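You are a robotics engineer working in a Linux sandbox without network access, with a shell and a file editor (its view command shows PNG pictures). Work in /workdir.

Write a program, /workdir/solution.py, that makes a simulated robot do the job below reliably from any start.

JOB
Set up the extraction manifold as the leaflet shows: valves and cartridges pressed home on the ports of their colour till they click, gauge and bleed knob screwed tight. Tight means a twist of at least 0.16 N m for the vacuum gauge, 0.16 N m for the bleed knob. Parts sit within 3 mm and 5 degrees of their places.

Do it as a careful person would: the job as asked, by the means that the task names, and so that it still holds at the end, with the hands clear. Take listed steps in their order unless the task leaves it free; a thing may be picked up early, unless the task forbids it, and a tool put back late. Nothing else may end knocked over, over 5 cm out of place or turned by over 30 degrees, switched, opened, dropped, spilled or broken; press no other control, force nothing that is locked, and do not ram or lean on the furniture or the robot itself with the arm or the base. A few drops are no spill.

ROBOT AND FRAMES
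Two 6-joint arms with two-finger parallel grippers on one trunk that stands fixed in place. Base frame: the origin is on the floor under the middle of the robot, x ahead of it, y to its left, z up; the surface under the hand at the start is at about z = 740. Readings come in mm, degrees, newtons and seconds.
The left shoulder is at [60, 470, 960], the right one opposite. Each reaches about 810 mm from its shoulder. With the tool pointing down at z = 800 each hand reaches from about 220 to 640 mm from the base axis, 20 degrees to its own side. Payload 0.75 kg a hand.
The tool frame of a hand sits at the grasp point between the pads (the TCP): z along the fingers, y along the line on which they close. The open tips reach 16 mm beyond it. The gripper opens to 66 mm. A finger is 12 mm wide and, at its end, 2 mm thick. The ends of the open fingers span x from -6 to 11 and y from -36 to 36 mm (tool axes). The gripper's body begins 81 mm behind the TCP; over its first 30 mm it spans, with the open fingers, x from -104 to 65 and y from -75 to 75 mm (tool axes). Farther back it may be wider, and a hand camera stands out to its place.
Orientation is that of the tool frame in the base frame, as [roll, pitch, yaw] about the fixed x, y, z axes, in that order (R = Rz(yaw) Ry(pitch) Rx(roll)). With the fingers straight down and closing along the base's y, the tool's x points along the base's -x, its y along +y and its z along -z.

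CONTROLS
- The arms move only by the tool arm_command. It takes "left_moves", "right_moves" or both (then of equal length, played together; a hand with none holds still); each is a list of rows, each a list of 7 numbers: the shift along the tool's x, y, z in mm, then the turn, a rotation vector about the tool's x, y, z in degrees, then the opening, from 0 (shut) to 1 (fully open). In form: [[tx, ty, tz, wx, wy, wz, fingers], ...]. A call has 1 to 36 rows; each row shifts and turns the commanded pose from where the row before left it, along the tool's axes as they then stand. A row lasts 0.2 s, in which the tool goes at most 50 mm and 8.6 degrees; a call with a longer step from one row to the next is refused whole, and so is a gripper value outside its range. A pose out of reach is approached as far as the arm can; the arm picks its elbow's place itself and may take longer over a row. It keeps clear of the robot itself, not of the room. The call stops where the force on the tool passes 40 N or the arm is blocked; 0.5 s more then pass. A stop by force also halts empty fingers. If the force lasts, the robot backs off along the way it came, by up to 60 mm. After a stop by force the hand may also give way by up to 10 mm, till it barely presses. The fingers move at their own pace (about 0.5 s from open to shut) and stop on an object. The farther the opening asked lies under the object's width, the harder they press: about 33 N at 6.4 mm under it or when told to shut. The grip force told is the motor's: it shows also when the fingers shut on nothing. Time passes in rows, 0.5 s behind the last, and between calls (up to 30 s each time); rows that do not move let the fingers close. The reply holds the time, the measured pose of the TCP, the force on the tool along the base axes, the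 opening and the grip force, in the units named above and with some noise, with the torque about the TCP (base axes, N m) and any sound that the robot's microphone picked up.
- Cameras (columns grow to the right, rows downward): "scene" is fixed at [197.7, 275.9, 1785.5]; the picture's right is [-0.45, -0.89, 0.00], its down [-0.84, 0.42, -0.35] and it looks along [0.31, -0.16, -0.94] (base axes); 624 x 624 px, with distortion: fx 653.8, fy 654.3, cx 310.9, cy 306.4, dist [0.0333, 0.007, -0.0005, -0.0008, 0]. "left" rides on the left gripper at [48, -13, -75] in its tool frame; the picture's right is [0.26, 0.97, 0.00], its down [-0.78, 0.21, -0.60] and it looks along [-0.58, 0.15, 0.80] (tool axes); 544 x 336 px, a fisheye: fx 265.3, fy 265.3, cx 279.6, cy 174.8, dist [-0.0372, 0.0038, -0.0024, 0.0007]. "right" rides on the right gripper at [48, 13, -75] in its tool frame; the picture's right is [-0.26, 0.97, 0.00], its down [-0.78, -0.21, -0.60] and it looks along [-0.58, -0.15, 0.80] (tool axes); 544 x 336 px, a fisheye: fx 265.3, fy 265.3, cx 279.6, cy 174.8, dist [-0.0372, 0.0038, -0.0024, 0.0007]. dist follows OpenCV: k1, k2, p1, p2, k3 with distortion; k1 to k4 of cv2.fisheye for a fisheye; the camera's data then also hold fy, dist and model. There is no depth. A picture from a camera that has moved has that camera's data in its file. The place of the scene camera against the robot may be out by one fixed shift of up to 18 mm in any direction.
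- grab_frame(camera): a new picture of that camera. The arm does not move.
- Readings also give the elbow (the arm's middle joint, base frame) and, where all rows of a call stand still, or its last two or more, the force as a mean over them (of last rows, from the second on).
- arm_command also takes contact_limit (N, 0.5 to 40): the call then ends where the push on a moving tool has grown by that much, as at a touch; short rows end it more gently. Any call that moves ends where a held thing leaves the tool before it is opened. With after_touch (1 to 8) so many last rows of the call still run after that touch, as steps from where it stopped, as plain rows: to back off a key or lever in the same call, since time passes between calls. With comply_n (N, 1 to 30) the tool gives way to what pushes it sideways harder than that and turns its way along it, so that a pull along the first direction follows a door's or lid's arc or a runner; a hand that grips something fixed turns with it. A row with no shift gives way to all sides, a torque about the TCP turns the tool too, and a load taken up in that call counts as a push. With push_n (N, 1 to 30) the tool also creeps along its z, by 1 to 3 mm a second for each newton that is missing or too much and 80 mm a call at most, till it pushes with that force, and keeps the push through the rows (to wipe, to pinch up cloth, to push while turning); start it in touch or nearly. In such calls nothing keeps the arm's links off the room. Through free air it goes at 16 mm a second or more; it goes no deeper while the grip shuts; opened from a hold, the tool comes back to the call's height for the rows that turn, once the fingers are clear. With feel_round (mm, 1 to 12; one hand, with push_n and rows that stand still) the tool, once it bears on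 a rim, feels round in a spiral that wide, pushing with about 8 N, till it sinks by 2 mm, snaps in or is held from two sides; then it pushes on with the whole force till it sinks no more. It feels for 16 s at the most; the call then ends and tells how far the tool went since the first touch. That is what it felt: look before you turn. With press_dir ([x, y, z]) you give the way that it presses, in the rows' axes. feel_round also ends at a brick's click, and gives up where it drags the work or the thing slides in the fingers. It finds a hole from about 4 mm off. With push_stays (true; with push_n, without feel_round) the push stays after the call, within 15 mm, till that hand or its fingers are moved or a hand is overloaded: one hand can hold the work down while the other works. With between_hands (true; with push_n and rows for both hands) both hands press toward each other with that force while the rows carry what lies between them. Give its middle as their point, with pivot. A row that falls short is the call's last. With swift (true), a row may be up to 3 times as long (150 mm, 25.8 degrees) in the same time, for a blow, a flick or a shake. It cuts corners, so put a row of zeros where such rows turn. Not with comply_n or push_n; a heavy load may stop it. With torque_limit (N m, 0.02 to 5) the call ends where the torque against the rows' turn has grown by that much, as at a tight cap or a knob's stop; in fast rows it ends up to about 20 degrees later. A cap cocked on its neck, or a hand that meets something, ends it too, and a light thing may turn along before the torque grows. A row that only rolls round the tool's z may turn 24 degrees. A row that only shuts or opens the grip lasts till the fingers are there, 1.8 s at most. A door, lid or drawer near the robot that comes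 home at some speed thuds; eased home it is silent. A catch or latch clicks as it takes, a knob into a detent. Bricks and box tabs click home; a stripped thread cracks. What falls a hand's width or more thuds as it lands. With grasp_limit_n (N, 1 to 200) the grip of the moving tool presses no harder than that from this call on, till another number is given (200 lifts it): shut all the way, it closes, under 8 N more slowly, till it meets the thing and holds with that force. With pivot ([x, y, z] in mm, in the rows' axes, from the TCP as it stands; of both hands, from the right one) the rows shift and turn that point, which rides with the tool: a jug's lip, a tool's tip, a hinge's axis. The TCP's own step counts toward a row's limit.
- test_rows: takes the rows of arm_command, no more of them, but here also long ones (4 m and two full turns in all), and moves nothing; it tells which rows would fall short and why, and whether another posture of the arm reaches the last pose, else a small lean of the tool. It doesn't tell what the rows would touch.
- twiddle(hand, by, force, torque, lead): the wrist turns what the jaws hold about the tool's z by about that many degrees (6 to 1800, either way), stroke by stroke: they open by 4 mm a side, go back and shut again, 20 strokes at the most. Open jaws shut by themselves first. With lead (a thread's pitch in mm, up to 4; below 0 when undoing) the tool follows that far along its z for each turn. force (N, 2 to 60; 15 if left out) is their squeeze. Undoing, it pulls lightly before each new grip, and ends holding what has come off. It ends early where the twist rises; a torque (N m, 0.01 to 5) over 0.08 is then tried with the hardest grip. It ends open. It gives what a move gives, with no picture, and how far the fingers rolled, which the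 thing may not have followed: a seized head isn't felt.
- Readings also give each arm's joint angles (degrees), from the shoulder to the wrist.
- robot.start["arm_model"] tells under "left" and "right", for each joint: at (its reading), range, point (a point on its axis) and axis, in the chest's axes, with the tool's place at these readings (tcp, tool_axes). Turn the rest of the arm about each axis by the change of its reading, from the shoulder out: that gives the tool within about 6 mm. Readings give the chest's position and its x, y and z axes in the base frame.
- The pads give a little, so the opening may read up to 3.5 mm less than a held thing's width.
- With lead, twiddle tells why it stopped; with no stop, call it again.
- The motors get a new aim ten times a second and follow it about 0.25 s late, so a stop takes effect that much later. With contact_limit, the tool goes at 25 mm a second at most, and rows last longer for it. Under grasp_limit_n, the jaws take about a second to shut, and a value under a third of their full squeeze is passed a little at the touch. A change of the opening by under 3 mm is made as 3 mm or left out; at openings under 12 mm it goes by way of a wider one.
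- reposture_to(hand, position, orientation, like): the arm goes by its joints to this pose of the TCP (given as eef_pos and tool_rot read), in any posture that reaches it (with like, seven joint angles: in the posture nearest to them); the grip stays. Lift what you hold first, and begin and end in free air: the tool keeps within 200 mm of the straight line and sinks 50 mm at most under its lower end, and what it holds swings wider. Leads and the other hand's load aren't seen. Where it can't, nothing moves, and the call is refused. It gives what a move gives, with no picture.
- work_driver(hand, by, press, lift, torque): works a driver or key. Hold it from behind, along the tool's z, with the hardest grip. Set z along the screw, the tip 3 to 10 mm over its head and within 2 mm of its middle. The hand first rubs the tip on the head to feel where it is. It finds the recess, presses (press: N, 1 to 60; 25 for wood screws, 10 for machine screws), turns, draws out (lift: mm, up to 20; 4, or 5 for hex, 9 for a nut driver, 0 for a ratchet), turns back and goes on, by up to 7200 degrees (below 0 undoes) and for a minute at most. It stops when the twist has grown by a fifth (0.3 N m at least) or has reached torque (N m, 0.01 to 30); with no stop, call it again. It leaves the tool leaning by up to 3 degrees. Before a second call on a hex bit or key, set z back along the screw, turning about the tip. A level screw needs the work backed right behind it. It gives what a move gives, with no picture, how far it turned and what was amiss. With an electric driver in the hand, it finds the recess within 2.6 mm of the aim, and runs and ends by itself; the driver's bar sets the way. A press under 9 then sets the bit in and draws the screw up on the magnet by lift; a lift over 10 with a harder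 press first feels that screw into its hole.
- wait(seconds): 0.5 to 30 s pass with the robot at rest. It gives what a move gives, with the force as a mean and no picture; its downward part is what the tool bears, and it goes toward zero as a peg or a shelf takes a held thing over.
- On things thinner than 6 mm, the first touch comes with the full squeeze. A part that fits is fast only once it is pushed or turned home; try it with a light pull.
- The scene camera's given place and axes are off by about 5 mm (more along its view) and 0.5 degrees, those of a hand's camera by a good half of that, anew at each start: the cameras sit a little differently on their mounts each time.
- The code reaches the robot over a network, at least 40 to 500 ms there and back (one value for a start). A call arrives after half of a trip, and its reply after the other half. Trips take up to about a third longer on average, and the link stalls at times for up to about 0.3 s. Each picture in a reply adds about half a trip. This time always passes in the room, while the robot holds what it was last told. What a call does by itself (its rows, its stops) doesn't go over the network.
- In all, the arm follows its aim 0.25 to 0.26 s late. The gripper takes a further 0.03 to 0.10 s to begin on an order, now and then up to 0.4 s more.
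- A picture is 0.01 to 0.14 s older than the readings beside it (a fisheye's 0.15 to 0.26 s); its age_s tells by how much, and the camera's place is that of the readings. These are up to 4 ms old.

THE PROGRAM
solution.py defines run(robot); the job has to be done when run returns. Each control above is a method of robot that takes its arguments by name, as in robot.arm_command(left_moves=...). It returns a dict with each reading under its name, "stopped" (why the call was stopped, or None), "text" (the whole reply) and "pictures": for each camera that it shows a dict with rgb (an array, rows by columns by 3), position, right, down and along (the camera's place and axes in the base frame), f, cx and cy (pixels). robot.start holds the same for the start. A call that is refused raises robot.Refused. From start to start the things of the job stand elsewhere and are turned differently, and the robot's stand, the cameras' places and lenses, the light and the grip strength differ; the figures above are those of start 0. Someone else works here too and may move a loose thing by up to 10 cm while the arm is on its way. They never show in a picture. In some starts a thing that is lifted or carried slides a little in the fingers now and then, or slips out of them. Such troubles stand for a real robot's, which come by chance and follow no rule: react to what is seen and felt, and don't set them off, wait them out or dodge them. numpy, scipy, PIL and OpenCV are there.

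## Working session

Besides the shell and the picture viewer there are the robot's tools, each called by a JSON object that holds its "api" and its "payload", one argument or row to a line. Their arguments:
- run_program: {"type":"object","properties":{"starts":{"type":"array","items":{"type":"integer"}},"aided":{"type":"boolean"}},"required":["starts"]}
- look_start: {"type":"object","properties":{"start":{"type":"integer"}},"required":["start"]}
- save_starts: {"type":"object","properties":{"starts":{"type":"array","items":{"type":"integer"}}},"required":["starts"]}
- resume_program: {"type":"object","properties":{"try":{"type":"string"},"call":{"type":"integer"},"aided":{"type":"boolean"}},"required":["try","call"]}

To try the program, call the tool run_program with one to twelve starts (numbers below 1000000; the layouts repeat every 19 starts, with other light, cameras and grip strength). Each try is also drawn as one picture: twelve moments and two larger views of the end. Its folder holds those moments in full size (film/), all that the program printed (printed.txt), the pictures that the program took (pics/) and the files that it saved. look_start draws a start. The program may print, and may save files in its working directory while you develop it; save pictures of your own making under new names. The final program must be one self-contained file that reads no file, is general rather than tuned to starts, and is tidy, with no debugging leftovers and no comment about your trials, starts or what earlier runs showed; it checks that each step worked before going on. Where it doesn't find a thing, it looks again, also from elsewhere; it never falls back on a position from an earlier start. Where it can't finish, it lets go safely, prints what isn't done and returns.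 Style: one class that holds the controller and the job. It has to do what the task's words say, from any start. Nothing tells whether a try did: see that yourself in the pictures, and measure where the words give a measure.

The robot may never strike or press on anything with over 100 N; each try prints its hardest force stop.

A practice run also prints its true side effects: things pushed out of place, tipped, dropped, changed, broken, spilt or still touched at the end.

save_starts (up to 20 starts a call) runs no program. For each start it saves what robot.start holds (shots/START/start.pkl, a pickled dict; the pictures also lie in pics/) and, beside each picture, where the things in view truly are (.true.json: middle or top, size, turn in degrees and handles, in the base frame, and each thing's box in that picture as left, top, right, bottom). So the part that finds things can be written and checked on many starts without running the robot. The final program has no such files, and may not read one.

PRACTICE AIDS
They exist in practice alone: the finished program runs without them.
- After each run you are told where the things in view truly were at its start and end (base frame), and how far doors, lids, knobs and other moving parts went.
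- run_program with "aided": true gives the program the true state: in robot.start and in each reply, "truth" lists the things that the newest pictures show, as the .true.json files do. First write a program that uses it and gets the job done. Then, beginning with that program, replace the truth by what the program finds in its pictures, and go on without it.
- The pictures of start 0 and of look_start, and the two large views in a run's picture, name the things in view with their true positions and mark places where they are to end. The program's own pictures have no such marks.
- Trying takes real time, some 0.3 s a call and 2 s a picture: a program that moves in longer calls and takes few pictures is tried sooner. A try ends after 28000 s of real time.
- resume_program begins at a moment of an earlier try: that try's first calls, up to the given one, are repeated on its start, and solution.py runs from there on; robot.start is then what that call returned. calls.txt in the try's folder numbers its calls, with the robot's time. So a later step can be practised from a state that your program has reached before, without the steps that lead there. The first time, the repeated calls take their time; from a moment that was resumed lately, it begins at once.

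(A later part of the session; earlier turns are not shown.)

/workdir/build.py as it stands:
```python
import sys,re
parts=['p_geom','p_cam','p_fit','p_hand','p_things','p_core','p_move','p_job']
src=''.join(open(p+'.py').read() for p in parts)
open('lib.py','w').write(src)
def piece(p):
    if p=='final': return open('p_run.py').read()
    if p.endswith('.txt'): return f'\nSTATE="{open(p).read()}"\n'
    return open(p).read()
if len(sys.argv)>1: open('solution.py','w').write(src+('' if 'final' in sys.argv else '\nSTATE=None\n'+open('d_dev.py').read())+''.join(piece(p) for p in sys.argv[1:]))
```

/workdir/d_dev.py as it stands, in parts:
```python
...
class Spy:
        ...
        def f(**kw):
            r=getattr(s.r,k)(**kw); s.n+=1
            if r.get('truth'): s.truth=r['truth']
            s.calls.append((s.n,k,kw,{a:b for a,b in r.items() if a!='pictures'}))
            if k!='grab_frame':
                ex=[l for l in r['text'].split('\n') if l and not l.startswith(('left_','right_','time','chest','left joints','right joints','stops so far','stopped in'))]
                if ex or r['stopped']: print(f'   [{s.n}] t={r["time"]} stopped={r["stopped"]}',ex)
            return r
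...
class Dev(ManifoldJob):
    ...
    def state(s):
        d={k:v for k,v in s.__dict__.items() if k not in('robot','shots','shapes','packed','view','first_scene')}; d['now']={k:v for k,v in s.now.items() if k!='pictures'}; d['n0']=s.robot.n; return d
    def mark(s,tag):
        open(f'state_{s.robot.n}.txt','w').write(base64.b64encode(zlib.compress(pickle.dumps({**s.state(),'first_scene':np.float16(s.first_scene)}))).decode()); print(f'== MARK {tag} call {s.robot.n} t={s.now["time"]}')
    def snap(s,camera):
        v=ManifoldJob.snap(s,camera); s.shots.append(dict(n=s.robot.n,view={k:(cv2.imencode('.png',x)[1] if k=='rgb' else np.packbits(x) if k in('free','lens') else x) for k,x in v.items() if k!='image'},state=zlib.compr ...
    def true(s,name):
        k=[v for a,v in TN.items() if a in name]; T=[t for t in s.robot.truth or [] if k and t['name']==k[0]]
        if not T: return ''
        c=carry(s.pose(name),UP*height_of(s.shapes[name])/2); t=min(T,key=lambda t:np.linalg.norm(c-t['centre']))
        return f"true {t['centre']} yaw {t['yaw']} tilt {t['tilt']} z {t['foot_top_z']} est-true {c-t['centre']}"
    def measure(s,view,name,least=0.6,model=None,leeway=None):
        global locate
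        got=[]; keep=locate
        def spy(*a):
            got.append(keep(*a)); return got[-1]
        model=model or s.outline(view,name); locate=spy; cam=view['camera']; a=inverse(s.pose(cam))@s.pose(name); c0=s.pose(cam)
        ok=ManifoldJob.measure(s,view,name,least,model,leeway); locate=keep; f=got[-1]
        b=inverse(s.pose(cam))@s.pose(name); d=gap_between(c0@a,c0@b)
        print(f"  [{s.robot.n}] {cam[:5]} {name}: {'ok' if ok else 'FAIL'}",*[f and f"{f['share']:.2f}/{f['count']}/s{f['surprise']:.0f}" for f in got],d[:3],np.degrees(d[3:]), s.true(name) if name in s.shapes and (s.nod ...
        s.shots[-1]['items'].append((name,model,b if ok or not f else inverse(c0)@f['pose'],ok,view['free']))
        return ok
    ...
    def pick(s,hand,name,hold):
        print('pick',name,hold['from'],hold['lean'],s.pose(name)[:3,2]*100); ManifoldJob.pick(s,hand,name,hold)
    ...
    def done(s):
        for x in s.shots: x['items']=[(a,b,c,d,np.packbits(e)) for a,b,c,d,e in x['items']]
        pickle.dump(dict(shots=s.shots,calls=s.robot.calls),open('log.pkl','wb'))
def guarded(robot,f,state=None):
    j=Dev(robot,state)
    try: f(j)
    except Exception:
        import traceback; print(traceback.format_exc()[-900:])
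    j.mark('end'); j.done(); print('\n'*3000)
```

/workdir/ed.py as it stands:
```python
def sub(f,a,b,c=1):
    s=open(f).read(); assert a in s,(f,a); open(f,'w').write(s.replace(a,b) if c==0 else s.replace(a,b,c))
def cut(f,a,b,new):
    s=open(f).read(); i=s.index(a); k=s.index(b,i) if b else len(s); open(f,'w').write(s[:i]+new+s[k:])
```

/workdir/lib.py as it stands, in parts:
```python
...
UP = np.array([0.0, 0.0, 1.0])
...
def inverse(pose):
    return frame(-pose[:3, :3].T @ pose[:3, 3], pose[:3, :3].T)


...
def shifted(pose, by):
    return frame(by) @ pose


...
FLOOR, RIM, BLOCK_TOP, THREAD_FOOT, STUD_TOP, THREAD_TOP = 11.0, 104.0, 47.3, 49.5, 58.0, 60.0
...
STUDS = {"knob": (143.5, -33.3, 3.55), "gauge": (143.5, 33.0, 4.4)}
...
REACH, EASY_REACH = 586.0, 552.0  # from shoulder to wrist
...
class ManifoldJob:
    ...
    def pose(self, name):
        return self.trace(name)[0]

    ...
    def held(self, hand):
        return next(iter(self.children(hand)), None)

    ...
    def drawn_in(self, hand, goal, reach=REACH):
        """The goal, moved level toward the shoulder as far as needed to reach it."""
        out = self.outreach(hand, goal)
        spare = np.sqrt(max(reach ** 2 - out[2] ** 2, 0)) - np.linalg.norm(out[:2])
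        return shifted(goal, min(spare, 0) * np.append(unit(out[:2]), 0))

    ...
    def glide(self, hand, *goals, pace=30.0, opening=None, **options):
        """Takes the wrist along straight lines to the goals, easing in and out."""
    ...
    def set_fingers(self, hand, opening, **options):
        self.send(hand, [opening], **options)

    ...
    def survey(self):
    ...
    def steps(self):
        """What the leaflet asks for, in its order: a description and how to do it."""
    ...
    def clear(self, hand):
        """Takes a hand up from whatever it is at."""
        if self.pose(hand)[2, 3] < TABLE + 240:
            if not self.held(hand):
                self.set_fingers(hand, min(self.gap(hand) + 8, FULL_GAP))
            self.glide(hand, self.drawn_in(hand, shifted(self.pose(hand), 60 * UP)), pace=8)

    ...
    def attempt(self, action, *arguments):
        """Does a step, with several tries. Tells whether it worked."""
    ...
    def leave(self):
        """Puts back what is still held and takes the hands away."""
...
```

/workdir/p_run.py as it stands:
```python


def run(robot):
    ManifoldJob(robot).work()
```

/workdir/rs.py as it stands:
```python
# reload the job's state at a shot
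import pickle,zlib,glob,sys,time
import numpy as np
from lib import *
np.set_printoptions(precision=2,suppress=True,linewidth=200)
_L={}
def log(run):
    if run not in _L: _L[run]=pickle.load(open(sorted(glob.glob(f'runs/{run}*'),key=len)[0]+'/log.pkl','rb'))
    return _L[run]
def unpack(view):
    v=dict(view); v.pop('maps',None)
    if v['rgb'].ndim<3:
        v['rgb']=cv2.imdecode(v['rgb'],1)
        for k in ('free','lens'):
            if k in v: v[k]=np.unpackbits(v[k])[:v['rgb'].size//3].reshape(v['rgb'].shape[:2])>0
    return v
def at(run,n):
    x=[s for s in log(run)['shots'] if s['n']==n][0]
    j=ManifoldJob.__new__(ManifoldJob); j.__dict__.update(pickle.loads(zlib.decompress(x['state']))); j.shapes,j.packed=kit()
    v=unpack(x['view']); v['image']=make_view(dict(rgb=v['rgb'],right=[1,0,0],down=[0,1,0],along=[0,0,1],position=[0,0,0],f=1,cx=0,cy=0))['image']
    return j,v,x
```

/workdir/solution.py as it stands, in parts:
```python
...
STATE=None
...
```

```bash
cd /workdir && cat > t84.py <<'E'
from rs import *
import rs
A={}
for d in sorted(sum((glob.glob(f'runs/{b}_*') for b in sys.argv[1:]),[])):
    run=d.split('/')[1]
    try: C=log(run)['calls']
    except Exception: continue
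    rs._L.clear()
    for what in ('knob','gauge'):
        out=[]
        for n,k,kw,r in C:
            if k=='arm_command' and 'right_moves' in kw and 'grasp_limit_n' in kw and len(kw['right_moves'])>5 and (r['right_finger_gap']<30)==(what=='knob'):
                T=[t for t in r.get('truth',[]) if what in t['name']]; R=Rotation.from_euler('xyz',r['right_tool_rot'],degrees=True).as_matrix()
                tq=np.array(r['right_wrist_torque']); F=np.array(r['right_contact_force'])
                out.append((r['right_grasp_force'],T[0]['yaw'] if T else np.nan,*tq@R,*F@R,tq[2],np.degrees(np.arccos(-R[2,2]))))
        if out: A[run,what]=np.array(out)
pickle.dump(A,open('tq.pkl','wb'))
E
python3 t84.py 035 038 042; cat > t85.py <<'E'
from rs import *
A=pickle.load(open('tq.pkl','rb'))
for what in ('knob','gauge'):
  rows=[]
  for (run,w),o in A.items():
    if w!=what: continue
    k=np.argmax(o[:,0]>18)
    if k<10: continue
    b=np.median(o[:10],0); f=o[-2:].mean(0); s=o[k-1]; seated=abs(o[k-1,1]-o[k-2,1])<3
    rows.append([*(f-b)[[2,3,4,6,8]],b[4],(s-b)[4] if seated else np.nan,(o[k-1,1]-o[-1,1])%360 if seated else np.nan,f[-1]])
  print(what,'dTx dTy dTroll dFy dTz base_roll seated_roll dyaw lean'); R=np.array(rows); print(R[:22]); print(np.nanmean(R,0),np.nanstd(R,0))
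E
python3 t85.py
```

```text
knob dTx dTy dTroll dFy dTz base_roll seated_roll dyaw lean
[[ 0.27  0.12 -0.05  6.55 -0.07  0.05   nan   nan 27.41]
 [-0.29 -0.03 -0.26  0.13  0.39  0.07   nan   nan 34.98]
 [-0.34 -0.09 -0.29  0.62  0.44  0.05   nan   nan 32.11]
 [-0.25  0.06 -0.18  0.91  0.32  0.11   nan   nan 36.47]
 [-0.01 -0.01 -0.24 -0.5   0.2   0.09   nan   nan 27.41]
 [-0.24 -0.06 -0.41  1.9   0.48  0.06   nan   nan 28.9 ]
 [-0.18 -0.05 -0.3   1.22  0.35  0.07   nan   nan 27.61]
 [-0.1   0.06 -0.25  3.5   0.27  0.08   nan   nan 28.26]
 [-0.24 -0.12 -0.32 -0.83  0.41  0.06   nan   nan 31.59]
 [-0.09 -0.02 -0.22  0.71  0.23  0.06   nan   nan 26.77]
 [-0.16 -0.11 -0.16  1.75  0.21  0.02   nan   nan 31.47]
 [-0.16  0.01 -0.33  0.61  0.37  0.08   nan   nan 28.52]
 [-0.16  0.02 -0.32 -0.22  0.36  0.03 -0.07 11.   27.69]
 [-0.15 -0.   -0.14  0.8   0.2   0.08   nan   nan 34.18]
 [-0.18 -0.01 -0.37  0.45  0.41  0.07   nan   nan 27.67]
 [-0.08  0.11 -0.14 -2.5   0.17  0.04   nan   nan 28.01]
 [-0.08 -0.03 -0.23  2.42  0.25  0.05   nan   nan 26.69]
 [-0.12  0.05 -0.1  -0.48  0.14  0.08 -0.16 11.   32.13]
 [-0.11  0.02 -0.18  0.02  0.22  0.06   nan   nan 26.41]
 [-0.22 -0.05 -0.38  0.19  0.43  0.06   nan   nan 30.89]
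 [-0.06  0.03 -0.17  0.13  0.17  0.08   nan   nan 28.19]
 [-0.15 -0.02 -0.15  0.04  0.2   0.07 -0.13 11.   31.41]]
[-0.14 -0.01 -0.24  0.85  0.28  0.06 -0.12 12.14 29.85] [0.11 0.06 0.09 1.67 0.12 0.02 0.03 1.64 2.77]
gauge dTx dTy dTroll dFy dTz base_roll seated_roll dyaw lean
[[ 0.07  0.27 -0.32  5.65  0.18  0.04   nan   nan 47.09]
 [-0.41  0.27 -0.18  5.24  0.46  0.03   nan   nan 39.66]
 [-0.34 -0.08 -0.14  0.21  0.4   0.01   nan   nan 40.98]
 [-0.26  0.09 -0.23 -0.45  0.4   0.06   nan   nan 39.76]
 [-0.26 -0.15 -0.2   0.91  0.35  0.06   nan   nan 41.55]
 [-0.17  0.1  -0.23  0.65  0.31  0.06   nan   nan 39.34]
 [-0.31 -0.05 -0.2   1.07  0.35  0.07   nan   nan 38.45]
 [-0.45  0.02 -0.17 -1.32  0.46  0.04   nan   nan 40.97]
 [-0.27  0.13 -0.12  2.32  0.25  0.15   nan   nan 38.86]
 [-0.22 -0.01 -0.18 -2.76  0.28  0.13   nan   nan 37.91]
 [-0.35  0.03 -0.28 -1.29  0.46  0.16   nan   nan 40.25]
 [-0.23  0.08 -0.44 -2.31  0.49  0.12   nan   nan 36.05]
 [-0.3   0.22 -0.15  0.81  0.32  0.13   nan   nan 38.96]
 [-0.46  0.17 -0.15 -0.86  0.44  0.14   nan   nan 40.34]
 [-0.43  0.03 -0.37 -0.92  0.55  0.16   nan   nan 38.3 ]
 [-0.28 -0.05 -0.46 -1.02  0.53  0.13   nan   nan 43.15]
 [-0.33  0.06 -0.33 -1.22  0.5   0.13   nan   nan 41.03]
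 [-0.33  0.05 -0.3  -0.75  0.43  0.12   nan   nan 38.56]
 [-0.33  0.08 -0.12 -1.39  0.31  0.14   nan   nan 41.91]
 [-0.36  0.1  -0.34 -0.73  0.48  0.18   nan   nan 40.82]
 [-0.38 -0.03 -0.45  0.46  0.6   0.14   nan   nan 40.18]
 [-0.35  0.01 -0.33 -1.46  0.5   0.13   nan   nan 37.77]]
[-0.3   0.06 -0.25  0.01  0.4   0.11   nan   nan 40.01] [0.11 0.1  0.11 1.99 0.11 0.05  nan  nan 2.14]/workdir/t85.py:11: RuntimeWarning: Mean of empty slice
  print(what,'dTx dTy dTroll dFy dTz base_roll seated_roll dyaw lean'); R=np.array(rows); print(R[:22]); print(np.nanmean(R,0),np.nanstd(R,0))
numpy/lib/_nanfunctions_impl.py:2015: RuntimeWarning: Degrees of freedom <= 0 for slice.
  var = nanvar(a, axis=axis, dtype=dtype, out=out, ddof=ddof,
```

```bash
cd /workdir && cat t59.py; python3 t59.py 042 2>&1 | cut -c1-200 | tail -20; python3 t59.py 038 2>&1 | cut -c1-200 | tail -20; cat x21.py
```

```text
import rs,glob,sys,numpy as np
np.set_printoptions(precision=0,suppress=True,linewidth=200)
for d in sorted(glob.glob('runs/0*_start*')):
    run=d.split('/')[1]
    if run[:3]<sys.argv[1]: continue
    try: L=rs.log(run)
    except Exception as e: continue
    prev={}
    for n,k,kw,r in L.get('calls',[]):
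        if k=='grab_frame' or 'truth' not in r: continue
        if r.get('stopped') and 'left the tool' in r['stopped']: print(run,n,'LEFT TOOL')
        hands=[np.array(r[h+'_eef_pos']) for h in ('left','right')]
        cur={}
        for x in r['truth']: cur.setdefault(x['name'],[]).append(x)
        for name,xs in cur.items():
            if name in prev and len(xs)==1==len(prev[name][0]):
                a,b=prev[name][0][0],xs[0]; dd=np.linalg.norm(np.subtract(a['centre'],b['centre']))
                gaps=[r['left_finger_gap'],r['right_finger_gap']]
                near=[np.linalg.norm(h-b['centre']) for h in hands]
                if dd>12 and abs(a['centre'][2]-b['centre'][2])<8 and b['foot_top_z'][0]<745 and prev[name][1]>=n-6: print(run,n,name,a['centre'],a['yaw'],'->',b['centre'],b['yaw'],'tilt',b['tilt'],'d',int(dd),'hands',np.array(near),gaps)
            prev[name]=(xs,n)
    rs._L.clear()
042_start105 296 vacuum gauge [592.0, -191.0, 757.0] -115.0 -> [668.0, -147.0, 758.0] -102.0 tilt 50 d 87 hands [1008.  117.] [65.5, 65.9]
042_start105 351 LEFT TOOL
042_start106 370 manifold lid [762.0, 334.0, 763.0] -89.0 -> [735.0, 340.0, 766.0] -89.0 tilt 5 d 27 hands [  21. 1198.] [13.6, 65.5]
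042_start106 371 manifold lid [735.0, 340.0, 766.0] -89.0 -> [714.0, 344.0, 767.0] -88.0 tilt 8 d 21 hands [  22. 1190.] [13.8, 65.5]
042_start14 366 manifold lid [751.0, 362.0, 762.0] -115.0 -> [738.0, 363.0, 763.0] -116.0 tilt 3 d 13 hands [  27. 1212.] [13.4, 65.9]
038_start18 384 manifold lid [786.0, 338.0, 760.0] -90.0 -> [779.0, 348.0, 761.0] -88.0 tilt 2 d 12 hands [  23. 1221.] [13.7, 66.0]
038_start18 386 manifold lid [779.0, 348.0, 761.0] -88.0 -> [751.0, 353.0, 766.0] -87.0 tilt 5 d 28 hands [  23. 1209.] [13.7, 66.0]
039_start0 18 vacuum gauge [613.0, -227.0, 757.0] -79.0 -> [584.0, -244.0, 757.0] -77.0 tilt 0 d 33 hands [1045.   37.] [30.0, 0.0]
039_start10 19 vacuum gauge [592.0, -191.0, 757.0] -115.0 -> [579.0, -171.0, 757.0] -114.0 tilt 0 d 23 hands [980.  37.] [29.9, 0.0]
039_start13 18 vacuum gauge [649.0, -231.0, 757.0] -69.0 -> [655.0, -257.0, 757.0] -60.0 tilt 1 d 26 hands [1090.   35.] [30.0, 0.0]
039_start15 18 vacuum gauge [581.0, -171.0, 757.0] -121.0 -> [566.0, -190.0, 757.0] -120.0 tilt 0 d 24 hands [990.  37.] [30.0, 0.0]
039_start2 18 vacuum gauge [575.0, -218.0, 757.0] -96.0 -> [547.0, -225.0, 757.0] -97.0 tilt 0 d 28 hands [1013.   38.] [29.9, 0.0]
039_start4 19 vacuum gauge [664.0, -216.0, 757.0] -114.0 -> [666.0, -239.0, 757.0] -108.0 tilt 0 d 23 hands [1079.   33.] [30.0, 0.0]
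039_start7 19 vacuum gauge [546.0, -196.0, 757.0] -120.0 -> [558.0, -216.0, 757.0] -112.0 tilt 0 d 23 hands [1010.   32.] [30.0, 0.0]
039_start8 18 vacuum gauge [598.0, -237.0, 757.0] -98.0 -> [611.0, -256.0, 757.0] -96.0 tilt 0 d 23 hands [1068.   44.] [30.0, 0.0]
040_start15 29 LEFT TOOL
040_start4 29 vacuum gauge [658.0, -247.0, 763.0] 148.0 -> [652.0, -266.0, 762.0] 165.0 tilt 90 d 19 hands [1094.   19.] [30.0, 59.7]
041_start3 30 vacuum gauge [540.0, -244.0, 763.0] -148.0 -> [554.0, -257.0, 758.0] -103.0 tilt 50 d 19 hands [1044.   31.] [30.0, 60.6]
041_start3 31 vacuum gauge [554.0, -257.0, 758.0] -103.0 -> [545.0, -275.0, 758.0] -92.0 tilt 50 d 20 hands [1056.   74.] [30.0, 60.3]
042_start105 296 vacuum gauge [592.0, -191.0, 757.0] -115.0 -> [668.0, -147.0, 758.0] -102.0 tilt 50 d 87 hands [1008.  117.] [65.5, 65.9]
042_start105 351 LEFT TOOL
042_start106 370 manifold lid [762.0, 334.0, 763.0] -89.0 -> [735.0, 340.0, 766.0] -89.0 tilt 5 d 27 hands [  21. 1198.] [13.6, 65.5]
042_start106 371 manifold lid [735.0, 340.0, 766.0] -89.0 -> [714.0, 344.0, 767.0] -88.0 tilt 8 d 21 hands [  22. 1190.] [13.8, 65.5]
042_start14 366 manifold lid [751.0, 362.0, 762.0] -115.0 -> [738.0, 363.0, 763.0] -116.0 tilt 3 d 13 hands [  27. 1212.] [13.4, 65.9]
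def job(j):
    j.survey(); j.mark('surveyed')
    h='right'; p=j.pose('gauge')[:3,3]; rng=np.random.default_rng(int(abs(p[0]*1000)))
    places={o:j.pose(o) for o in j.things() if o!='gauge'}
    hold=j.plan(h,'gauge',frame(p),0); j.pick(h,'gauge',hold); back=inverse(j.nodes['gauge']['local'])
    th=rng.uniform(0,360)
    for _ in range(3000):
        q=np.array([rng.uniform(520,700),rng.uniform(-330,-120),TABLE+6]); d=upright((0,0,0),th+rng.uniform(-20,20))[:3,0]
        g=frame(q,turn(np.cross(UP,d)*np.radians(33)))@upright((0,0,0),rng.uniform(-180,180))@back
        if j.rate_hold(h,g,20,(44,60),places)>2 and min(distance_to(j.shapes[o],carry(inverse(P),[q+15*d])) for o,P in places.items())>45: break
    else: print('NO POSE'); return
    print('tilt toward',th,q)
    try: j.travel(h,backed_off(g,60)); j.glide(h,g,pace=6); j.set_fingers(h,60); j.add('gauge',None,frame(q+[30,30,-6]),doubt([5,5,.3],[.1,.1,4])); j.withdraw(h); j.lost.add('gauge')
    except Trouble as t: print(t)
    j.snap('scene'); print(j.true('gauge')); j.mark('pushed')
    j.attempt(j.recover,False); ok=j.attempt(j.fetch,h,'gauge','tank',np.append(STUDS['gauge'][:2],THREAD_TOP),4.5); print('RESULT',ok,j.true('gauge')); j.mark('fetched')
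def run(robot): guarded(robot,job,STATE)
```

```bash
cd /workdir && cat > x22.py <<'E'
def job(j):
    j.survey(); j.mark('surveyed')
    rng=np.random.default_rng(int(abs(j.pose('gauge')[0,3]*1000))); todo={'rack','knob','gauge','lid'}; pick=j.pick
    def dropping(hand,name,hold):
        pick(hand,name,hold)
        if name in todo:
            todo.remove(name); up=rng.uniform(30,100)
            j.glide(hand,j.drawn_in(hand,shifted(j.pose(hand),UP*up),EASY_REACH),pace=12)
            j.set_fingers(hand,hold['width']+rng.uniform(3,8)); print('DROP',name,round(up))
            j.set_fingers(hand,0)
    j.pick=dropping
    for text,*action in j.steps():
        if text.startswith('vial') or 'pressed' in text: continue
        if action[1] in ('knob','gauge'): action=[j.fetch,'right',action[1],'tank',np.append(STUDS[action[1]][:2],THREAD_TOP),4.5]
        ok=j.attempt(*action); print('RESULT',text,ok,j.true(action[2] if action[1]=='right' else action[1]))
        if action[1]=='right' and j.held('right'): j.attempt(j.put_back,'right')
        if not ok: j.attempt(j.leave)
        del j.pick; j.mark(text); j.pick=dropping
    del j.pick; j.leave(); print('UNSURE',j.unsure)
    j.snap('scene')
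def run(robot): guarded(robot,job,STATE)
E
python3 - <<'E'
from ed import *
sub('d_dev.py',"if k not in('robot','shots','shapes','packed','view','first_scene')}","if k not in('robot','shots','shapes','packed','view','first_scene','pick')}")
sub('d_dev.py',"s.shots[-1]['items'].append((name,model,b if ok or not f else inverse(c0)@f['pose'],ok,view['free']))","s.shots[-1]['items'].append((name,model,b if ok or not f else inverse(c0)@f['pose'],ok,np.packbits(view['free'])))")
sub('d_dev.py',"        for x in s.shots: x['items']=[(a,b,c,d,np.packbits(e)) for a,b,c,d,e in x['items']]\n","")
sub('d_dev.py',"cv2.imencode('.png',x)[1]","cv2.imencode('.jpg',x,[cv2.IMWRITE_JPEG_QUALITY,98,cv2.IMWRITE_JPEG_SAMPLING_FACTOR,cv2.IMWRITE_JPEG_SAMPLING_FACTOR_444])[1]")
E
python3 -c "
import cv2,numpy as np
x=cv2.imread('start0/pics/000_left.png'); print(len(cv2.imencode('.png',x)[1]), len(cv2.imencode('.jpg',x,[cv2.IMWRITE_JPEG_QUALITY,98,cv2.IMWRITE_JPEG_SAMPLING_FACTOR,cv2.IMWRITE_JPEG_SAMPLING_FACTOR_444])[1]))"; python3 build.py x22.py; df -h /workdir | tail -1
```

```text
239067 113782
/dev/vda        252G  9.7G   72G  12% /
```

{"api": "run_program", "payload": {
  "starts": [110,111,112,113,114,115,116,117],
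  "aided": true
}}

```text
start 110: the program ran to its end; ended at 634 s after 307 calls; force stops 1, the hardest at 40 N; side effects: none; picture: runs/043_start110/film.png
truly, at the start (base frame, mm): vial rack middle [408.0, 285.0, 781.0], turned -93.0 degrees; amber vial middle [608.0, 411.0, 782.0], turned -92.0 degrees; amber vial middle [606.0, 365.0, 782.0], turned -92.0 degrees; amber vial middle [605.0, 319.0, 782.0], turned -92.0 degrees; amber vial middle [603.0, 273.0, 782.0], turned -92.0 degrees; manifold lid middle [742.0, 355.0, 760.0], turned -69.0 degrees; flow valve middle [354.0, -172.0, 764.0], turned -109.0 degrees; flow valve middle [384.0, -84.0, 764.0], turned -109.0 degrees; flow valve middle [340.0, -215.0, 764.0], turned -109.0 degrees; flow valve middle [369.0, -128.0, 764.0], turned -109.0 degrees; extraction cartridge middle [416.0, -144.0, 786.0], turned -109.0 degrees; extraction cartridge middle [387.0, -231.0, 786.0], turned -109.0 degrees; extraction cartridge middle [431.0, -100.0, 786.0], turned -109.0 degrees; extraction cartridge middle [402.0, -188.0, 786.0], turned -109.0 degrees; vacuum gauge middle [581.0, -171.0, 757.0], turned -121.0 degrees; bleed knob middle [506.0, -266.0, 750.0], turned -74.0 degrees
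truly, at the end (base frame, mm): vial rack middle [536.0, 69.0, 792.0], turned -90.0 degrees; amber vial middle [608.0, 411.0, 782.0], turned -92.0 degrees; amber vial middle [606.0, 365.0, 782.0], turned -92.0 degrees; amber vial middle [605.0, 319.0, 782.0], turned -92.0 degrees; amber vial middle [603.0, 273.0, 782.0], turned -92.0 degrees; manifold lid middle [535.0, 69.0, 858.0], turned -90.0 degrees; flow valve middle [354.0, -172.0, 764.0], turned -109.0 degrees; flow valve middle [384.0, -84.0, 764.0], turned -109.0 degrees; flow valve middle [340.0, -215.0, 764.0], turned -109.0 degrees; flow valve middle [369.0, -128.0, 764.0], turned -109.0 degrees; extraction cartridge middle [416.0, -144.0, 786.0], turned -109.0 degrees; extraction cartridge middle [387.0, -231.0, 786.0], turned -109.0 degrees; extraction cartridge middle [431.0, -100.0, 786.0], turned -109.0 degrees; extraction cartridge middle [402.0, -188.0, 786.0], turned -109.0 degrees; vacuum gauge middle [579.0, -170.0, 757.0], turned -120.0 degrees; bleed knob middle [573.0, -222.0, 750.0], turned -71.0 degrees

start 111: the program ran to its end; ended at 620 s after 309 calls; force stops 0; side effects: none; picture: runs/043_start111/film.png
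truly, at the start (base frame, mm): vial rack middle [405.0, 221.0, 781.0], turned -105.0 degrees; amber vial middle [573.0, 462.0, 782.0], turned -98.0 degrees; amber vial middle [567.0, 416.0, 782.0], turned -98.0 degrees; amber vial middle [561.0, 371.0, 782.0], turned -98.0 degrees; amber vial middle [555.0, 325.0, 782.0], turned -98.0 degrees; manifold lid middle [724.0, 373.0, 760.0], turned -90.0 degrees; flow valve middle [384.0, -235.0, 764.0], turned -121.0 degrees; flow valve middle [430.0, -155.0, 764.0], turned -121.0 degrees; flow valve middle [360.0, -274.0, 764.0], turned -121.0 degrees; flow valve middle [407.0, -195.0, 764.0], turned -121.0 degrees; extraction cartridge middle [450.0, -221.0, 786.0], turned -121.0 degrees; extraction cartridge middle [403.0, -300.0, 786.0], turned -121.0 degrees; extraction cartridge middle [473.0, -181.0, 786.0], turned -121.0 degrees; extraction cartridge middle [427.0, -260.0, 786.0], turned -121.0 degrees; vacuum gauge middle [592.0, -219.0, 757.0], turned -123.0 degrees; bleed knob middle [678.0, -296.0, 750.0], turned -93.0 degrees
truly, at the end (base frame, mm): vial rack middle [536.0, 70.0, 792.0], turned -90.0 degrees; amber vial middle [573.0, 462.0, 782.0], turned -98.0 degrees; amber vial middle [567.0, 416.0, 782.0], turned -98.0 degrees; amber vial middle [561.0, 371.0, 782.0], turned -98.0 degrees; amber vial middle [555.0, 325.0, 782.0], turned -98.0 degrees; manifold lid middle [535.0, 70.0, 858.0], turned -91.0 degrees; flow valve middle [384.0, -235.0, 764.0], turned -121.0 degrees; flow valve middle [430.0, -155.0, 764.0], turned -121.0 degrees; flow valve middle [360.0, -274.0, 764.0], turned -121.0 degrees; flow valve middle [407.0, -195.0, 764.0], turned -121.0 degrees; extraction cartridge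 middle [450.0, -221.0, 786.0], turned -121.0 degrees; extraction cartridge middle [403.0, -300.0, 786.0], turned -121.0 degrees; extraction cartridge middle [473.0, -181.0, 786.0], turned -121.0 degrees; extraction cartridge middle [427.0, -260.0, 786.0], turned -121.0 degrees; vacuum gauge middle [547.0, -295.0, 757.0], turned 133.0 degrees; bleed knob middle [680.0, -295.0, 750.0], turned -93.0 degrees

start 112: the program ran to its end; ended at 671 s after 309 calls; force stops 0; side effects: none; picture: runs/043_start112/film.png
truly, at the start (base frame, mm): vial rack middle [454.0, 356.0, 781.0], turned -113.0 degrees; amber vial middle [602.0, 379.0, 782.0], turned -97.0 degrees; amber vial middle [597.0, 333.0, 782.0], turned -97.0 degrees; amber vial middle [592.0, 288.0, 782.0], turned -97.0 degrees; amber vial middle [586.0, 242.0, 782.0], turned -97.0 degrees; manifold lid middle [743.0, 361.0, 760.0], turned -78.0 degrees; flow valve middle [370.0, -237.0, 764.0], turned -103.0 degrees; flow valve middle [391.0, -148.0, 764.0], turned -103.0 degrees; flow valve middle [360.0, -282.0, 764.0], turned -103.0 degrees; flow valve middle [380.0, -192.0, 764.0], turned -103.0 degrees; extraction cartridge middle [429.0, -204.0, 786.0], turned -103.0 degrees; extraction cartridge middle [408.0, -293.0, 786.0], turned -103.0 degrees; extraction cartridge middle [439.0, -159.0, 786.0], turned -103.0 degrees; extraction cartridge middle [419.0, -248.0, 786.0], turned -103.0 degrees; vacuum gauge middle [574.0, -220.0, 757.0], turned -67.0 degrees; bleed knob middle [719.0, -284.0, 750.0], turned -118.0 degrees
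truly, at the end (base frame, mm): vial rack middle [536.0, 70.0, 792.0], turned -90.0 degrees; amber vial middle [602.0, 379.0, 782.0], turned -97.0 degrees; amber vial middle [597.0, 333.0, 782.0], turned -97.0 degrees; amber vial middle [592.0, 288.0, 782.0], turned -97.0 degrees; amber vial middle [586.0, 242.0, 782.0], turned -97.0 degrees; manifold lid middle [536.0, 70.0, 858.0], turned -90.0 degrees; flow valve middle [370.0, -237.0, 764.0], turned -103.0 degrees; flow valve middle [391.0, -148.0, 764.0], turned -103.0 degrees; flow valve middle [360.0, -282.0, 764.0], turned -103.0 degrees; flow valve middle [380.0, -192.0, 764.0], turned -103.0 degrees; extraction cartridge middle [429.0, -204.0, 786.0], turned -103.0 degrees; extraction cartridge middle [408.0, -293.0, 786.0], turned -103.0 degrees; extraction cartridge middle [439.0, -159.0, 786.0], turned -103.0 degrees; extraction cartridge middle [419.0, -248.0, 786.0], turned -103.0 degrees; vacuum gauge middle [575.0, -222.0, 757.0], turned -68.0 degrees; bleed knob middle [658.0, -307.0, 749.0], turned -21.0 degrees

start 113: the program ran to its end; ended at 548 s after 271 calls; force stops 1, the hardest at 40 N; side effects: none; picture: runs/043_start113/film.png
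truly, at the start (base frame, mm): vial rack middle [371.0, 279.0, 781.0], turned -102.0 degrees; amber vial middle [561.0, 411.0, 782.0], turned -124.0 degrees; amber vial middle [535.0, 373.0, 782.0], turned -124.0 degrees; amber vial middle [510.0, 335.0, 782.0], turned -124.0 degrees; amber vial middle [484.0, 297.0, 782.0], turned -124.0 degrees; manifold lid middle [786.0, 338.0, 760.0], turned -90.0 degrees; flow valve middle [420.0, -269.0, 764.0], turned -78.0 degrees; flow valve middle [401.0, -179.0, 764.0], turned -78.0 degrees; flow valve middle [430.0, -314.0, 764.0], turned -78.0 degrees; flow valve middle [411.0, -224.0, 764.0], turned -78.0 degrees; extraction cartridge middle [460.0, -214.0, 786.0], turned -78.0 degrees; extraction cartridge middle [479.0, -303.0, 786.0], turned -78.0 degrees; extraction cartridge middle [450.0, -169.0, 786.0], turned -78.0 degrees; extraction cartridge middle [469.0, -259.0, 786.0], turned -78.0 degrees; vacuum gauge middle [554.0, -267.0, 757.0], turned -75.0 degrees; bleed knob middle [627.0, -283.0, 750.0], turned -93.0 degrees
truly, at the end (base frame, mm): vial rack middle [537.0, 70.0, 792.0], turned -90.0 degrees; amber vial middle [561.0, 411.0, 782.0], turned -124.0 degrees; amber vial middle [535.0, 373.0, 782.0], turned -124.0 degrees; amber vial middle [510.0, 335.0, 782.0], turned -124.0 degrees; amber vial middle [484.0, 297.0, 782.0], turned -124.0 degrees; manifold lid middle [536.0, 70.0, 858.0], turned -90.0 degrees; flow valve middle [420.0, -269.0, 764.0], turned -78.0 degrees; flow valve middle [401.0, -179.0, 764.0], turned -78.0 degrees; flow valve middle [430.0, -314.0, 764.0], turned -78.0 degrees; flow valve middle [411.0, -224.0, 764.0], turned -78.0 degrees; extraction cartridge middle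 [460.0, -214.0, 786.0], turned -78.0 degrees; extraction cartridge middle [479.0, -303.0, 786.0], turned -78.0 degrees; extraction cartridge middle [450.0, -169.0, 786.0], turned -78.0 degrees; extraction cartridge middle [469.0, -259.0, 786.0], turned -78.0 degrees; vacuum gauge middle [556.0, -264.0, 757.0], turned -76.0 degrees; bleed knob middle [566.0, -328.0, 750.0], turned -95.0 degrees

start 114: the program ran to its end; ended at 835 s after 386 calls; force stops 1, the hardest at 40 N; side effects: sn nitrate tipped; sn nitrate was pushed out of place; picture: runs/043_start114/film.png
truly, at the start (base frame, mm): vial rack middle [391.0, 325.0, 781.0], turned -103.0 degrees; amber vial middle [555.0, 358.0, 782.0], turned -115.0 degrees; amber vial middle [536.0, 317.0, 782.0], turned -115.0 degrees; amber vial middle [517.0, 275.0, 782.0], turned -115.0 degrees; amber vial middle [497.0, 233.0, 782.0], turned -115.0 degrees; manifold lid middle [739.0, 365.0, 760.0], turned -97.0 degrees; flow valve middle [463.0, -269.0, 764.0], turned -110.0 degrees; flow valve middle [495.0, -183.0, 764.0], turned -110.0 degrees; flow valve middle [447.0, -312.0, 764.0], turned -110.0 degrees; flow valve middle [479.0, -226.0, 764.0], turned -110.0 degrees; extraction cartridge middle [526.0, -243.0, 786.0], turned -110.0 degrees; extraction cartridge middle [494.0, -329.0, 787.0], turned -110.0 degrees; extraction cartridge middle [542.0, -200.0, 786.0], turned -110.0 degrees; extraction cartridge middle [510.0, -286.0, 787.0], turned -110.0 degrees; vacuum gauge middle [613.0, -227.0, 757.0], turned -79.0 degrees; bleed knob middle [661.0, -311.0, 750.0], turned -106.0 degrees
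truly, at the end (base frame, mm): vial rack middle [537.0, 68.0, 792.0], turned -90.0 degrees; amber vial middle [555.0, 358.0, 782.0], turned -115.0 degrees; amber vial middle [536.0, 317.0, 782.0], turned -115.0 degrees; amber vial middle [517.0, 275.0, 782.0], turned -115.0 degrees; amber vial middle [497.0, 233.0, 782.0], turned -115.0 degrees; manifold lid middle [535.0, 70.0, 858.0], turned -90.0 degrees; flow valve middle [463.0, -269.0, 764.0], turned -110.0 degrees; flow valve middle [495.0, -183.0, 764.0], turned -110.0 degrees; flow valve middle [447.0, -312.0, 764.0], turned -110.0 degrees; flow valve middle [479.0, -226.0, 764.0], turned -110.0 degrees; extraction cartridge middle [526.0, -243.0, 786.0], turned -110.0 degrees; extraction cartridge middle [494.0, -329.0, 787.0], turned -110.0 degrees; extraction cartridge middle [542.0, -200.0, 786.0], turned -110.0 degrees; extraction cartridge middle [510.0, -286.0, 787.0], turned -110.0 degrees; vacuum gauge middle [380.0, -102.0, 756.0], turned 135.0 degrees; bleed knob middle [614.0, -333.0, 749.0], turned -21.0 degrees

start 115: the program ran to its end; ended at 534 s after 231 calls; force stops 1, the hardest at 40 N; side effects: none; picture: runs/043_start115/film.png
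truly, at the start (base frame, mm): vial rack middle [465.0, 325.0, 781.0], turned -85.0 degrees; amber vial middle [579.0, 420.0, 782.0], turned -78.0 degrees; amber vial middle [589.0, 375.0, 782.0], turned -78.0 degrees; amber vial middle [599.0, 330.0, 782.0], turned -78.0 degrees; amber vial middle [609.0, 285.0, 782.0], turned -78.0 degrees; manifold lid middle [705.0, 329.0, 760.0], turned -88.0 degrees; flow valve middle [428.0, -243.0, 764.0], turned -103.0 degrees; flow valve middle [449.0, -153.0, 764.0], turned -103.0 degrees; flow valve middle [418.0, -288.0, 764.0], turned -103.0 degrees; flow valve middle [438.0, -198.0, 764.0], turned -103.0 degrees; extraction cartridge middle [487.0, -209.0, 786.0], turned -103.0 degrees; extraction cartridge middle [466.0, -299.0, 786.0], turned -103.0 degrees; extraction cartridge middle [497.0, -164.0, 786.0], turned -103.0 degrees; extraction cartridge middle [477.0, -254.0, 786.0], turned -103.0 degrees; vacuum gauge middle [642.0, -139.0, 757.0], turned -61.0 degrees; bleed knob middle [658.0, -334.0, 750.0], turned -119.0 degrees
truly, at the end (base frame, mm): vial rack middle [537.0, 69.0, 792.0], turned -90.0 degrees; amber vial middle [574.0, 419.0, 782.0], turned -82.0 degrees; amber vial middle [580.0, 374.0, 782.0], turned -82.0 degrees; amber vial middle [587.0, 328.0, 782.0], turned -82.0 degrees; amber vial middle [593.0, 283.0, 782.0], turned -82.0 degrees; manifold lid middle [671.0, 343.0, 760.0], turned -84.0 degrees; flow valve middle [428.0, -243.0, 764.0], turned -103.0 degrees; flow valve middle [449.0, -153.0, 764.0], turned -103.0 degrees; flow valve middle [418.0, -288.0, 764.0], turned -103.0 degrees; flow valve middle [438.0, -198.0, 764.0], turned -103.0 degrees; extraction cartridge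 middle [487.0, -209.0, 786.0], turned -103.0 degrees; extraction cartridge middle [466.0, -299.0, 786.0], turned -103.0 degrees; extraction cartridge middle [497.0, -164.0, 786.0], turned -103.0 degrees; extraction cartridge middle [477.0, -254.0, 786.0], turned -103.0 degrees; vacuum gauge middle [602.0, -147.0, 762.0], turned -85.0 degrees; bleed knob middle [600.0, -308.0, 749.0], turned -119.0 degrees

start 116: the program ran to its end; ended at 598 s after 241 calls; force stops 0; side effects: none; picture: runs/043_start116/film.png
truly, at the start (base frame, mm): vial rack middle [387.0, 349.0, 781.0], turned -70.0 degrees; amber vial middle [500.0, 450.0, 782.0], turned -73.0 degrees; amber vial middle [513.0, 406.0, 782.0], turned -73.0 degrees; amber vial middle [527.0, 362.0, 782.0], turned -73.0 degrees; amber vial middle [540.0, 318.0, 782.0], turned -73.0 degrees; manifold lid middle [757.0, 340.0, 760.0], turned -67.0 degrees; flow valve middle [413.0, -241.0, 764.0], turned -75.0 degrees; flow valve middle [390.0, -153.0, 764.0], turned -75.0 degrees; flow valve middle [425.0, -286.0, 764.0], turned -75.0 degrees; flow valve middle [402.0, -197.0, 764.0], turned -75.0 degrees; extraction cartridge middle [450.0, -184.0, 786.0], turned -75.0 degrees; extraction cartridge middle [473.0, -273.0, 786.0], turned -75.0 degrees; extraction cartridge middle [438.0, -140.0, 786.0], turned -75.0 degrees; extraction cartridge middle [462.0, -229.0, 786.0], turned -75.0 degrees; vacuum gauge middle [575.0, -218.0, 757.0], turned -96.0 degrees; bleed knob middle [655.0, -328.0, 750.0], turned -54.0 degrees
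truly, at the end (base frame, mm): vial rack middle [536.0, 68.0, 792.0], turned -90.0 degrees; amber vial middle [500.0, 450.0, 782.0], turned -73.0 degrees; amber vial middle [513.0, 406.0, 782.0], turned -73.0 degrees; amber vial middle [527.0, 362.0, 782.0], turned -73.0 degrees; amber vial middle [540.0, 318.0, 782.0], turned -73.0 degrees; manifold lid middle [757.0, 340.0, 760.0], turned -67.0 degrees; flow valve middle [413.0, -241.0, 764.0], turned -75.0 degrees; flow valve middle [390.0, -152.0, 764.0], turned -75.0 degrees; flow valve middle [425.0, -286.0, 764.0], turned -75.0 degrees; flow valve middle [401.0, -197.0, 764.0], turned -75.0 degrees; extraction cartridge middle [450.0, -184.0, 786.0], turned -75.0 degrees; extraction cartridge middle [473.0, -273.0, 786.0], turned -75.0 degrees; extraction cartridge middle [438.0, -140.0, 786.0], turned -75.0 degrees; extraction cartridge middle [462.0, -229.0, 786.0], turned -75.0 degrees; vacuum gauge middle [514.0, -253.0, 756.0], turned -25.0 degrees; bleed knob middle [634.0, -323.0, 753.0], turned -104.0 degrees

start 117: the program ran to its end; ended at 661 s after 310 calls; force stops 0; side effects: none; picture: runs/043_start117/film.png
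truly, at the start (base frame, mm): vial rack middle [410.0, 281.0, 781.0], turned -86.0 degrees; amber vial middle [528.0, 375.0, 782.0], turned -83.0 degrees; amber vial middle [534.0, 330.0, 782.0], turned -83.0 degrees; amber vial middle [539.0, 284.0, 782.0], turned -83.0 degrees; amber vial middle [545.0, 238.0, 782.0], turned -83.0 degrees; manifold lid middle [766.0, 358.0, 760.0], turned -106.0 degrees; flow valve middle [434.0, -304.0, 765.0], turned -64.0 degrees; flow valve middle [394.0, -221.0, 764.0], turned -64.0 degrees; flow valve middle [453.0, -345.0, 765.0], turned -64.0 degrees; flow valve middle [414.0, -262.0, 764.0], turned -64.0 degrees; extraction cartridge middle [459.0, -241.0, 786.0], turned -64.0 degrees; extraction cartridge middle [499.0, -324.0, 787.0], turned -64.0 degrees; extraction cartridge middle [439.0, -199.0, 786.0], turned -64.0 degrees; extraction cartridge middle [479.0, -282.0, 786.0], turned -64.0 degrees; vacuum gauge middle [604.0, -184.0, 757.0], turned -118.0 degrees; bleed knob middle [586.0, -291.0, 750.0], turned -71.0 degrees
truly, at the end (base frame, mm): vial rack middle [536.0, 69.0, 792.0], turned -90.0 degrees; amber vial middle [528.0, 375.0, 782.0], turned -83.0 degrees; amber vial middle [534.0, 330.0, 782.0], turned -83.0 degrees; amber vial middle [539.0, 284.0, 782.0], turned -83.0 degrees; amber vial middle [545.0, 238.0, 782.0], turned -83.0 degrees; manifold lid middle [536.0, 70.0, 858.0], turned -90.0 degrees; flow valve middle [434.0, -304.0, 765.0], turned -64.0 degrees; flow valve middle [394.0, -221.0, 764.0], turned -64.0 degrees; flow valve middle [453.0, -345.0, 765.0], turned -64.0 degrees; flow valve middle [414.0, -262.0, 764.0], turned -64.0 degrees; extraction cartridge middle [459.0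, -241.0, 786.0], turned -64.0 degrees; extraction cartridge middle [499.0, -324.0, 787.0], turned -64.0 degrees; extraction cartridge middle [439.0, -199.0, 786.0], turned -64.0 degrees; extraction cartridge middle [479.0, -282.0, 786.0], turned -64.0 degrees; vacuum gauge middle [626.0, -182.0, 757.0], turned 125.0 degrees; bleed knob middle [603.0, -287.0, 750.0], turned -71.0 degrees
```

```bash
cd /workdir; cat > sm2.py <<'E'
import sys,glob,re
for d in sorted(glob.glob(f'runs/{sys.argv[1]}_start*'),key=lambda d:int(d.split('start')[1])):
    if sys.argv[2:] and d.split('start')[1] not in sys.argv[2:]: continue
    n=0; out=[]
    for l in open(d+'/printed.txt'):
        m=re.match(r'\s*\[(\d+)\]',l)
        if m: n=int(m[1])
        l=l.strip()
        if l.startswith('DROP'): out.append(f'\n   {n}:{l}')
        elif l.startswith('pick') and not l.endswith('100.]') and not l.endswith('100. ]') or l.startswith('pick') and '-100' in l: out.append('|'+re.sub(r'\s+',' ',re.sub(r'\.\d+','',l[5:])))
        elif l.startswith('Trouble') and 'slipped' not in l or 'Error' in l: out.append(f'|{n}:{l[13:70]}')
        elif l.startswith('RESULT'): out.append('=>'+('ok' if ' True' in l else 'FAILED '+l.split('true')[-1][:50]))
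    print(d.split('/')[1],' '.join(out))
E
python3 sm2.py 043
```

```text
043_start110 
   33:DROP rack 61 =>ok 
   109:DROP knob 98 |127:knob is not where it was. =>ok 
   186:DROP gauge 57 =>ok 
   255:DROP lid 92 =>ok
043_start111 
   38:DROP rack 87 =>ok 
   109:DROP knob 58 =>ok 
   168:DROP gauge 63 |gauge 240 44 [-76 5 63] =>ok 
   253:DROP lid 63 =>ok
043_start112 
   40:DROP rack 91 =>ok 
   129:DROP knob 65 =>ok 
   188:DROP gauge 61 =>ok 
   254:DROP lid 43 =>ok
043_start113 
   34:DROP rack 97 =>ok 
   101:DROP knob 62 |119:knob is not where it was. =>ok 
   177:DROP gauge 97 =>ok 
   248:DROP lid 58 =>ok
043_start114 
   33:DROP rack 95 =>ok 
   105:DROP knob 72 =>ok 
   169:DROP gauge 78 |184:gauge is not where it was. |198:gauge is not where it was. |gauge 250 180 [ 0 0 -100. ] |215:hand does not get to the gauge. |gauge 260 180 [ 0 0 -100. ] |gauge 270 180 [ 0 0 -100. ] |gauge 270 180 [ 0 0 -100. ] |gauge 270 180 [ 0 0 -100. ] |307:gauge is out of reach. =>FAILED  [-0.6  2.   3.5] 
   335:DROP lid 94 =>ok
043_start115 |23:rack is not where it was. 
   49:DROP rack 48 =>ok 
   129:DROP knob 89 =>ok 
   187:DROP gauge 85 |195:gauge lies out of reach. |195:gauge lies out of reach. |195:gauge lies out of reach. |195:gauge lies out of reach. =>FAILED  [3.  4.8 0. ] 
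   222:DROP lid 39 |230:lid is out of reach. |230:lid is out of reach. |230:lid is out of reach. |230:lid is out of reach. =>FAILED  [ 1.1  2.6 -0. ]
043_start116 
   37:DROP rack 81 =>ok 
   111:DROP knob 80 |119:knob lies out of reach. |119:knob lies out of reach. |119:knob lies out of reach. |119:knob lies out of reach. =>FAILED  [ 4.4 -0.8 -0.5] 
   147:DROP gauge 73 |163:gauge is not where it was. |178:gauge is not where it was. |193:gauge is not where it was. |208:gauge is not where it was. =>FAILED  [-5.3 -4.8  0.5] |228:hand does not get to the lid. |228:lid is out of reach. |228:lid is out of reach. |228:lid is out of reach. |228:lid is out of reach. =>FAILED  [ 9.3 -3.2 -0.1]
043_start117 
   33:DROP rack 59 =>ok 
   111:DROP knob 73 =>ok |gauge 250 28 [-75. 17 63] =>ok 
   257:DROP lid 39 =>ok
```

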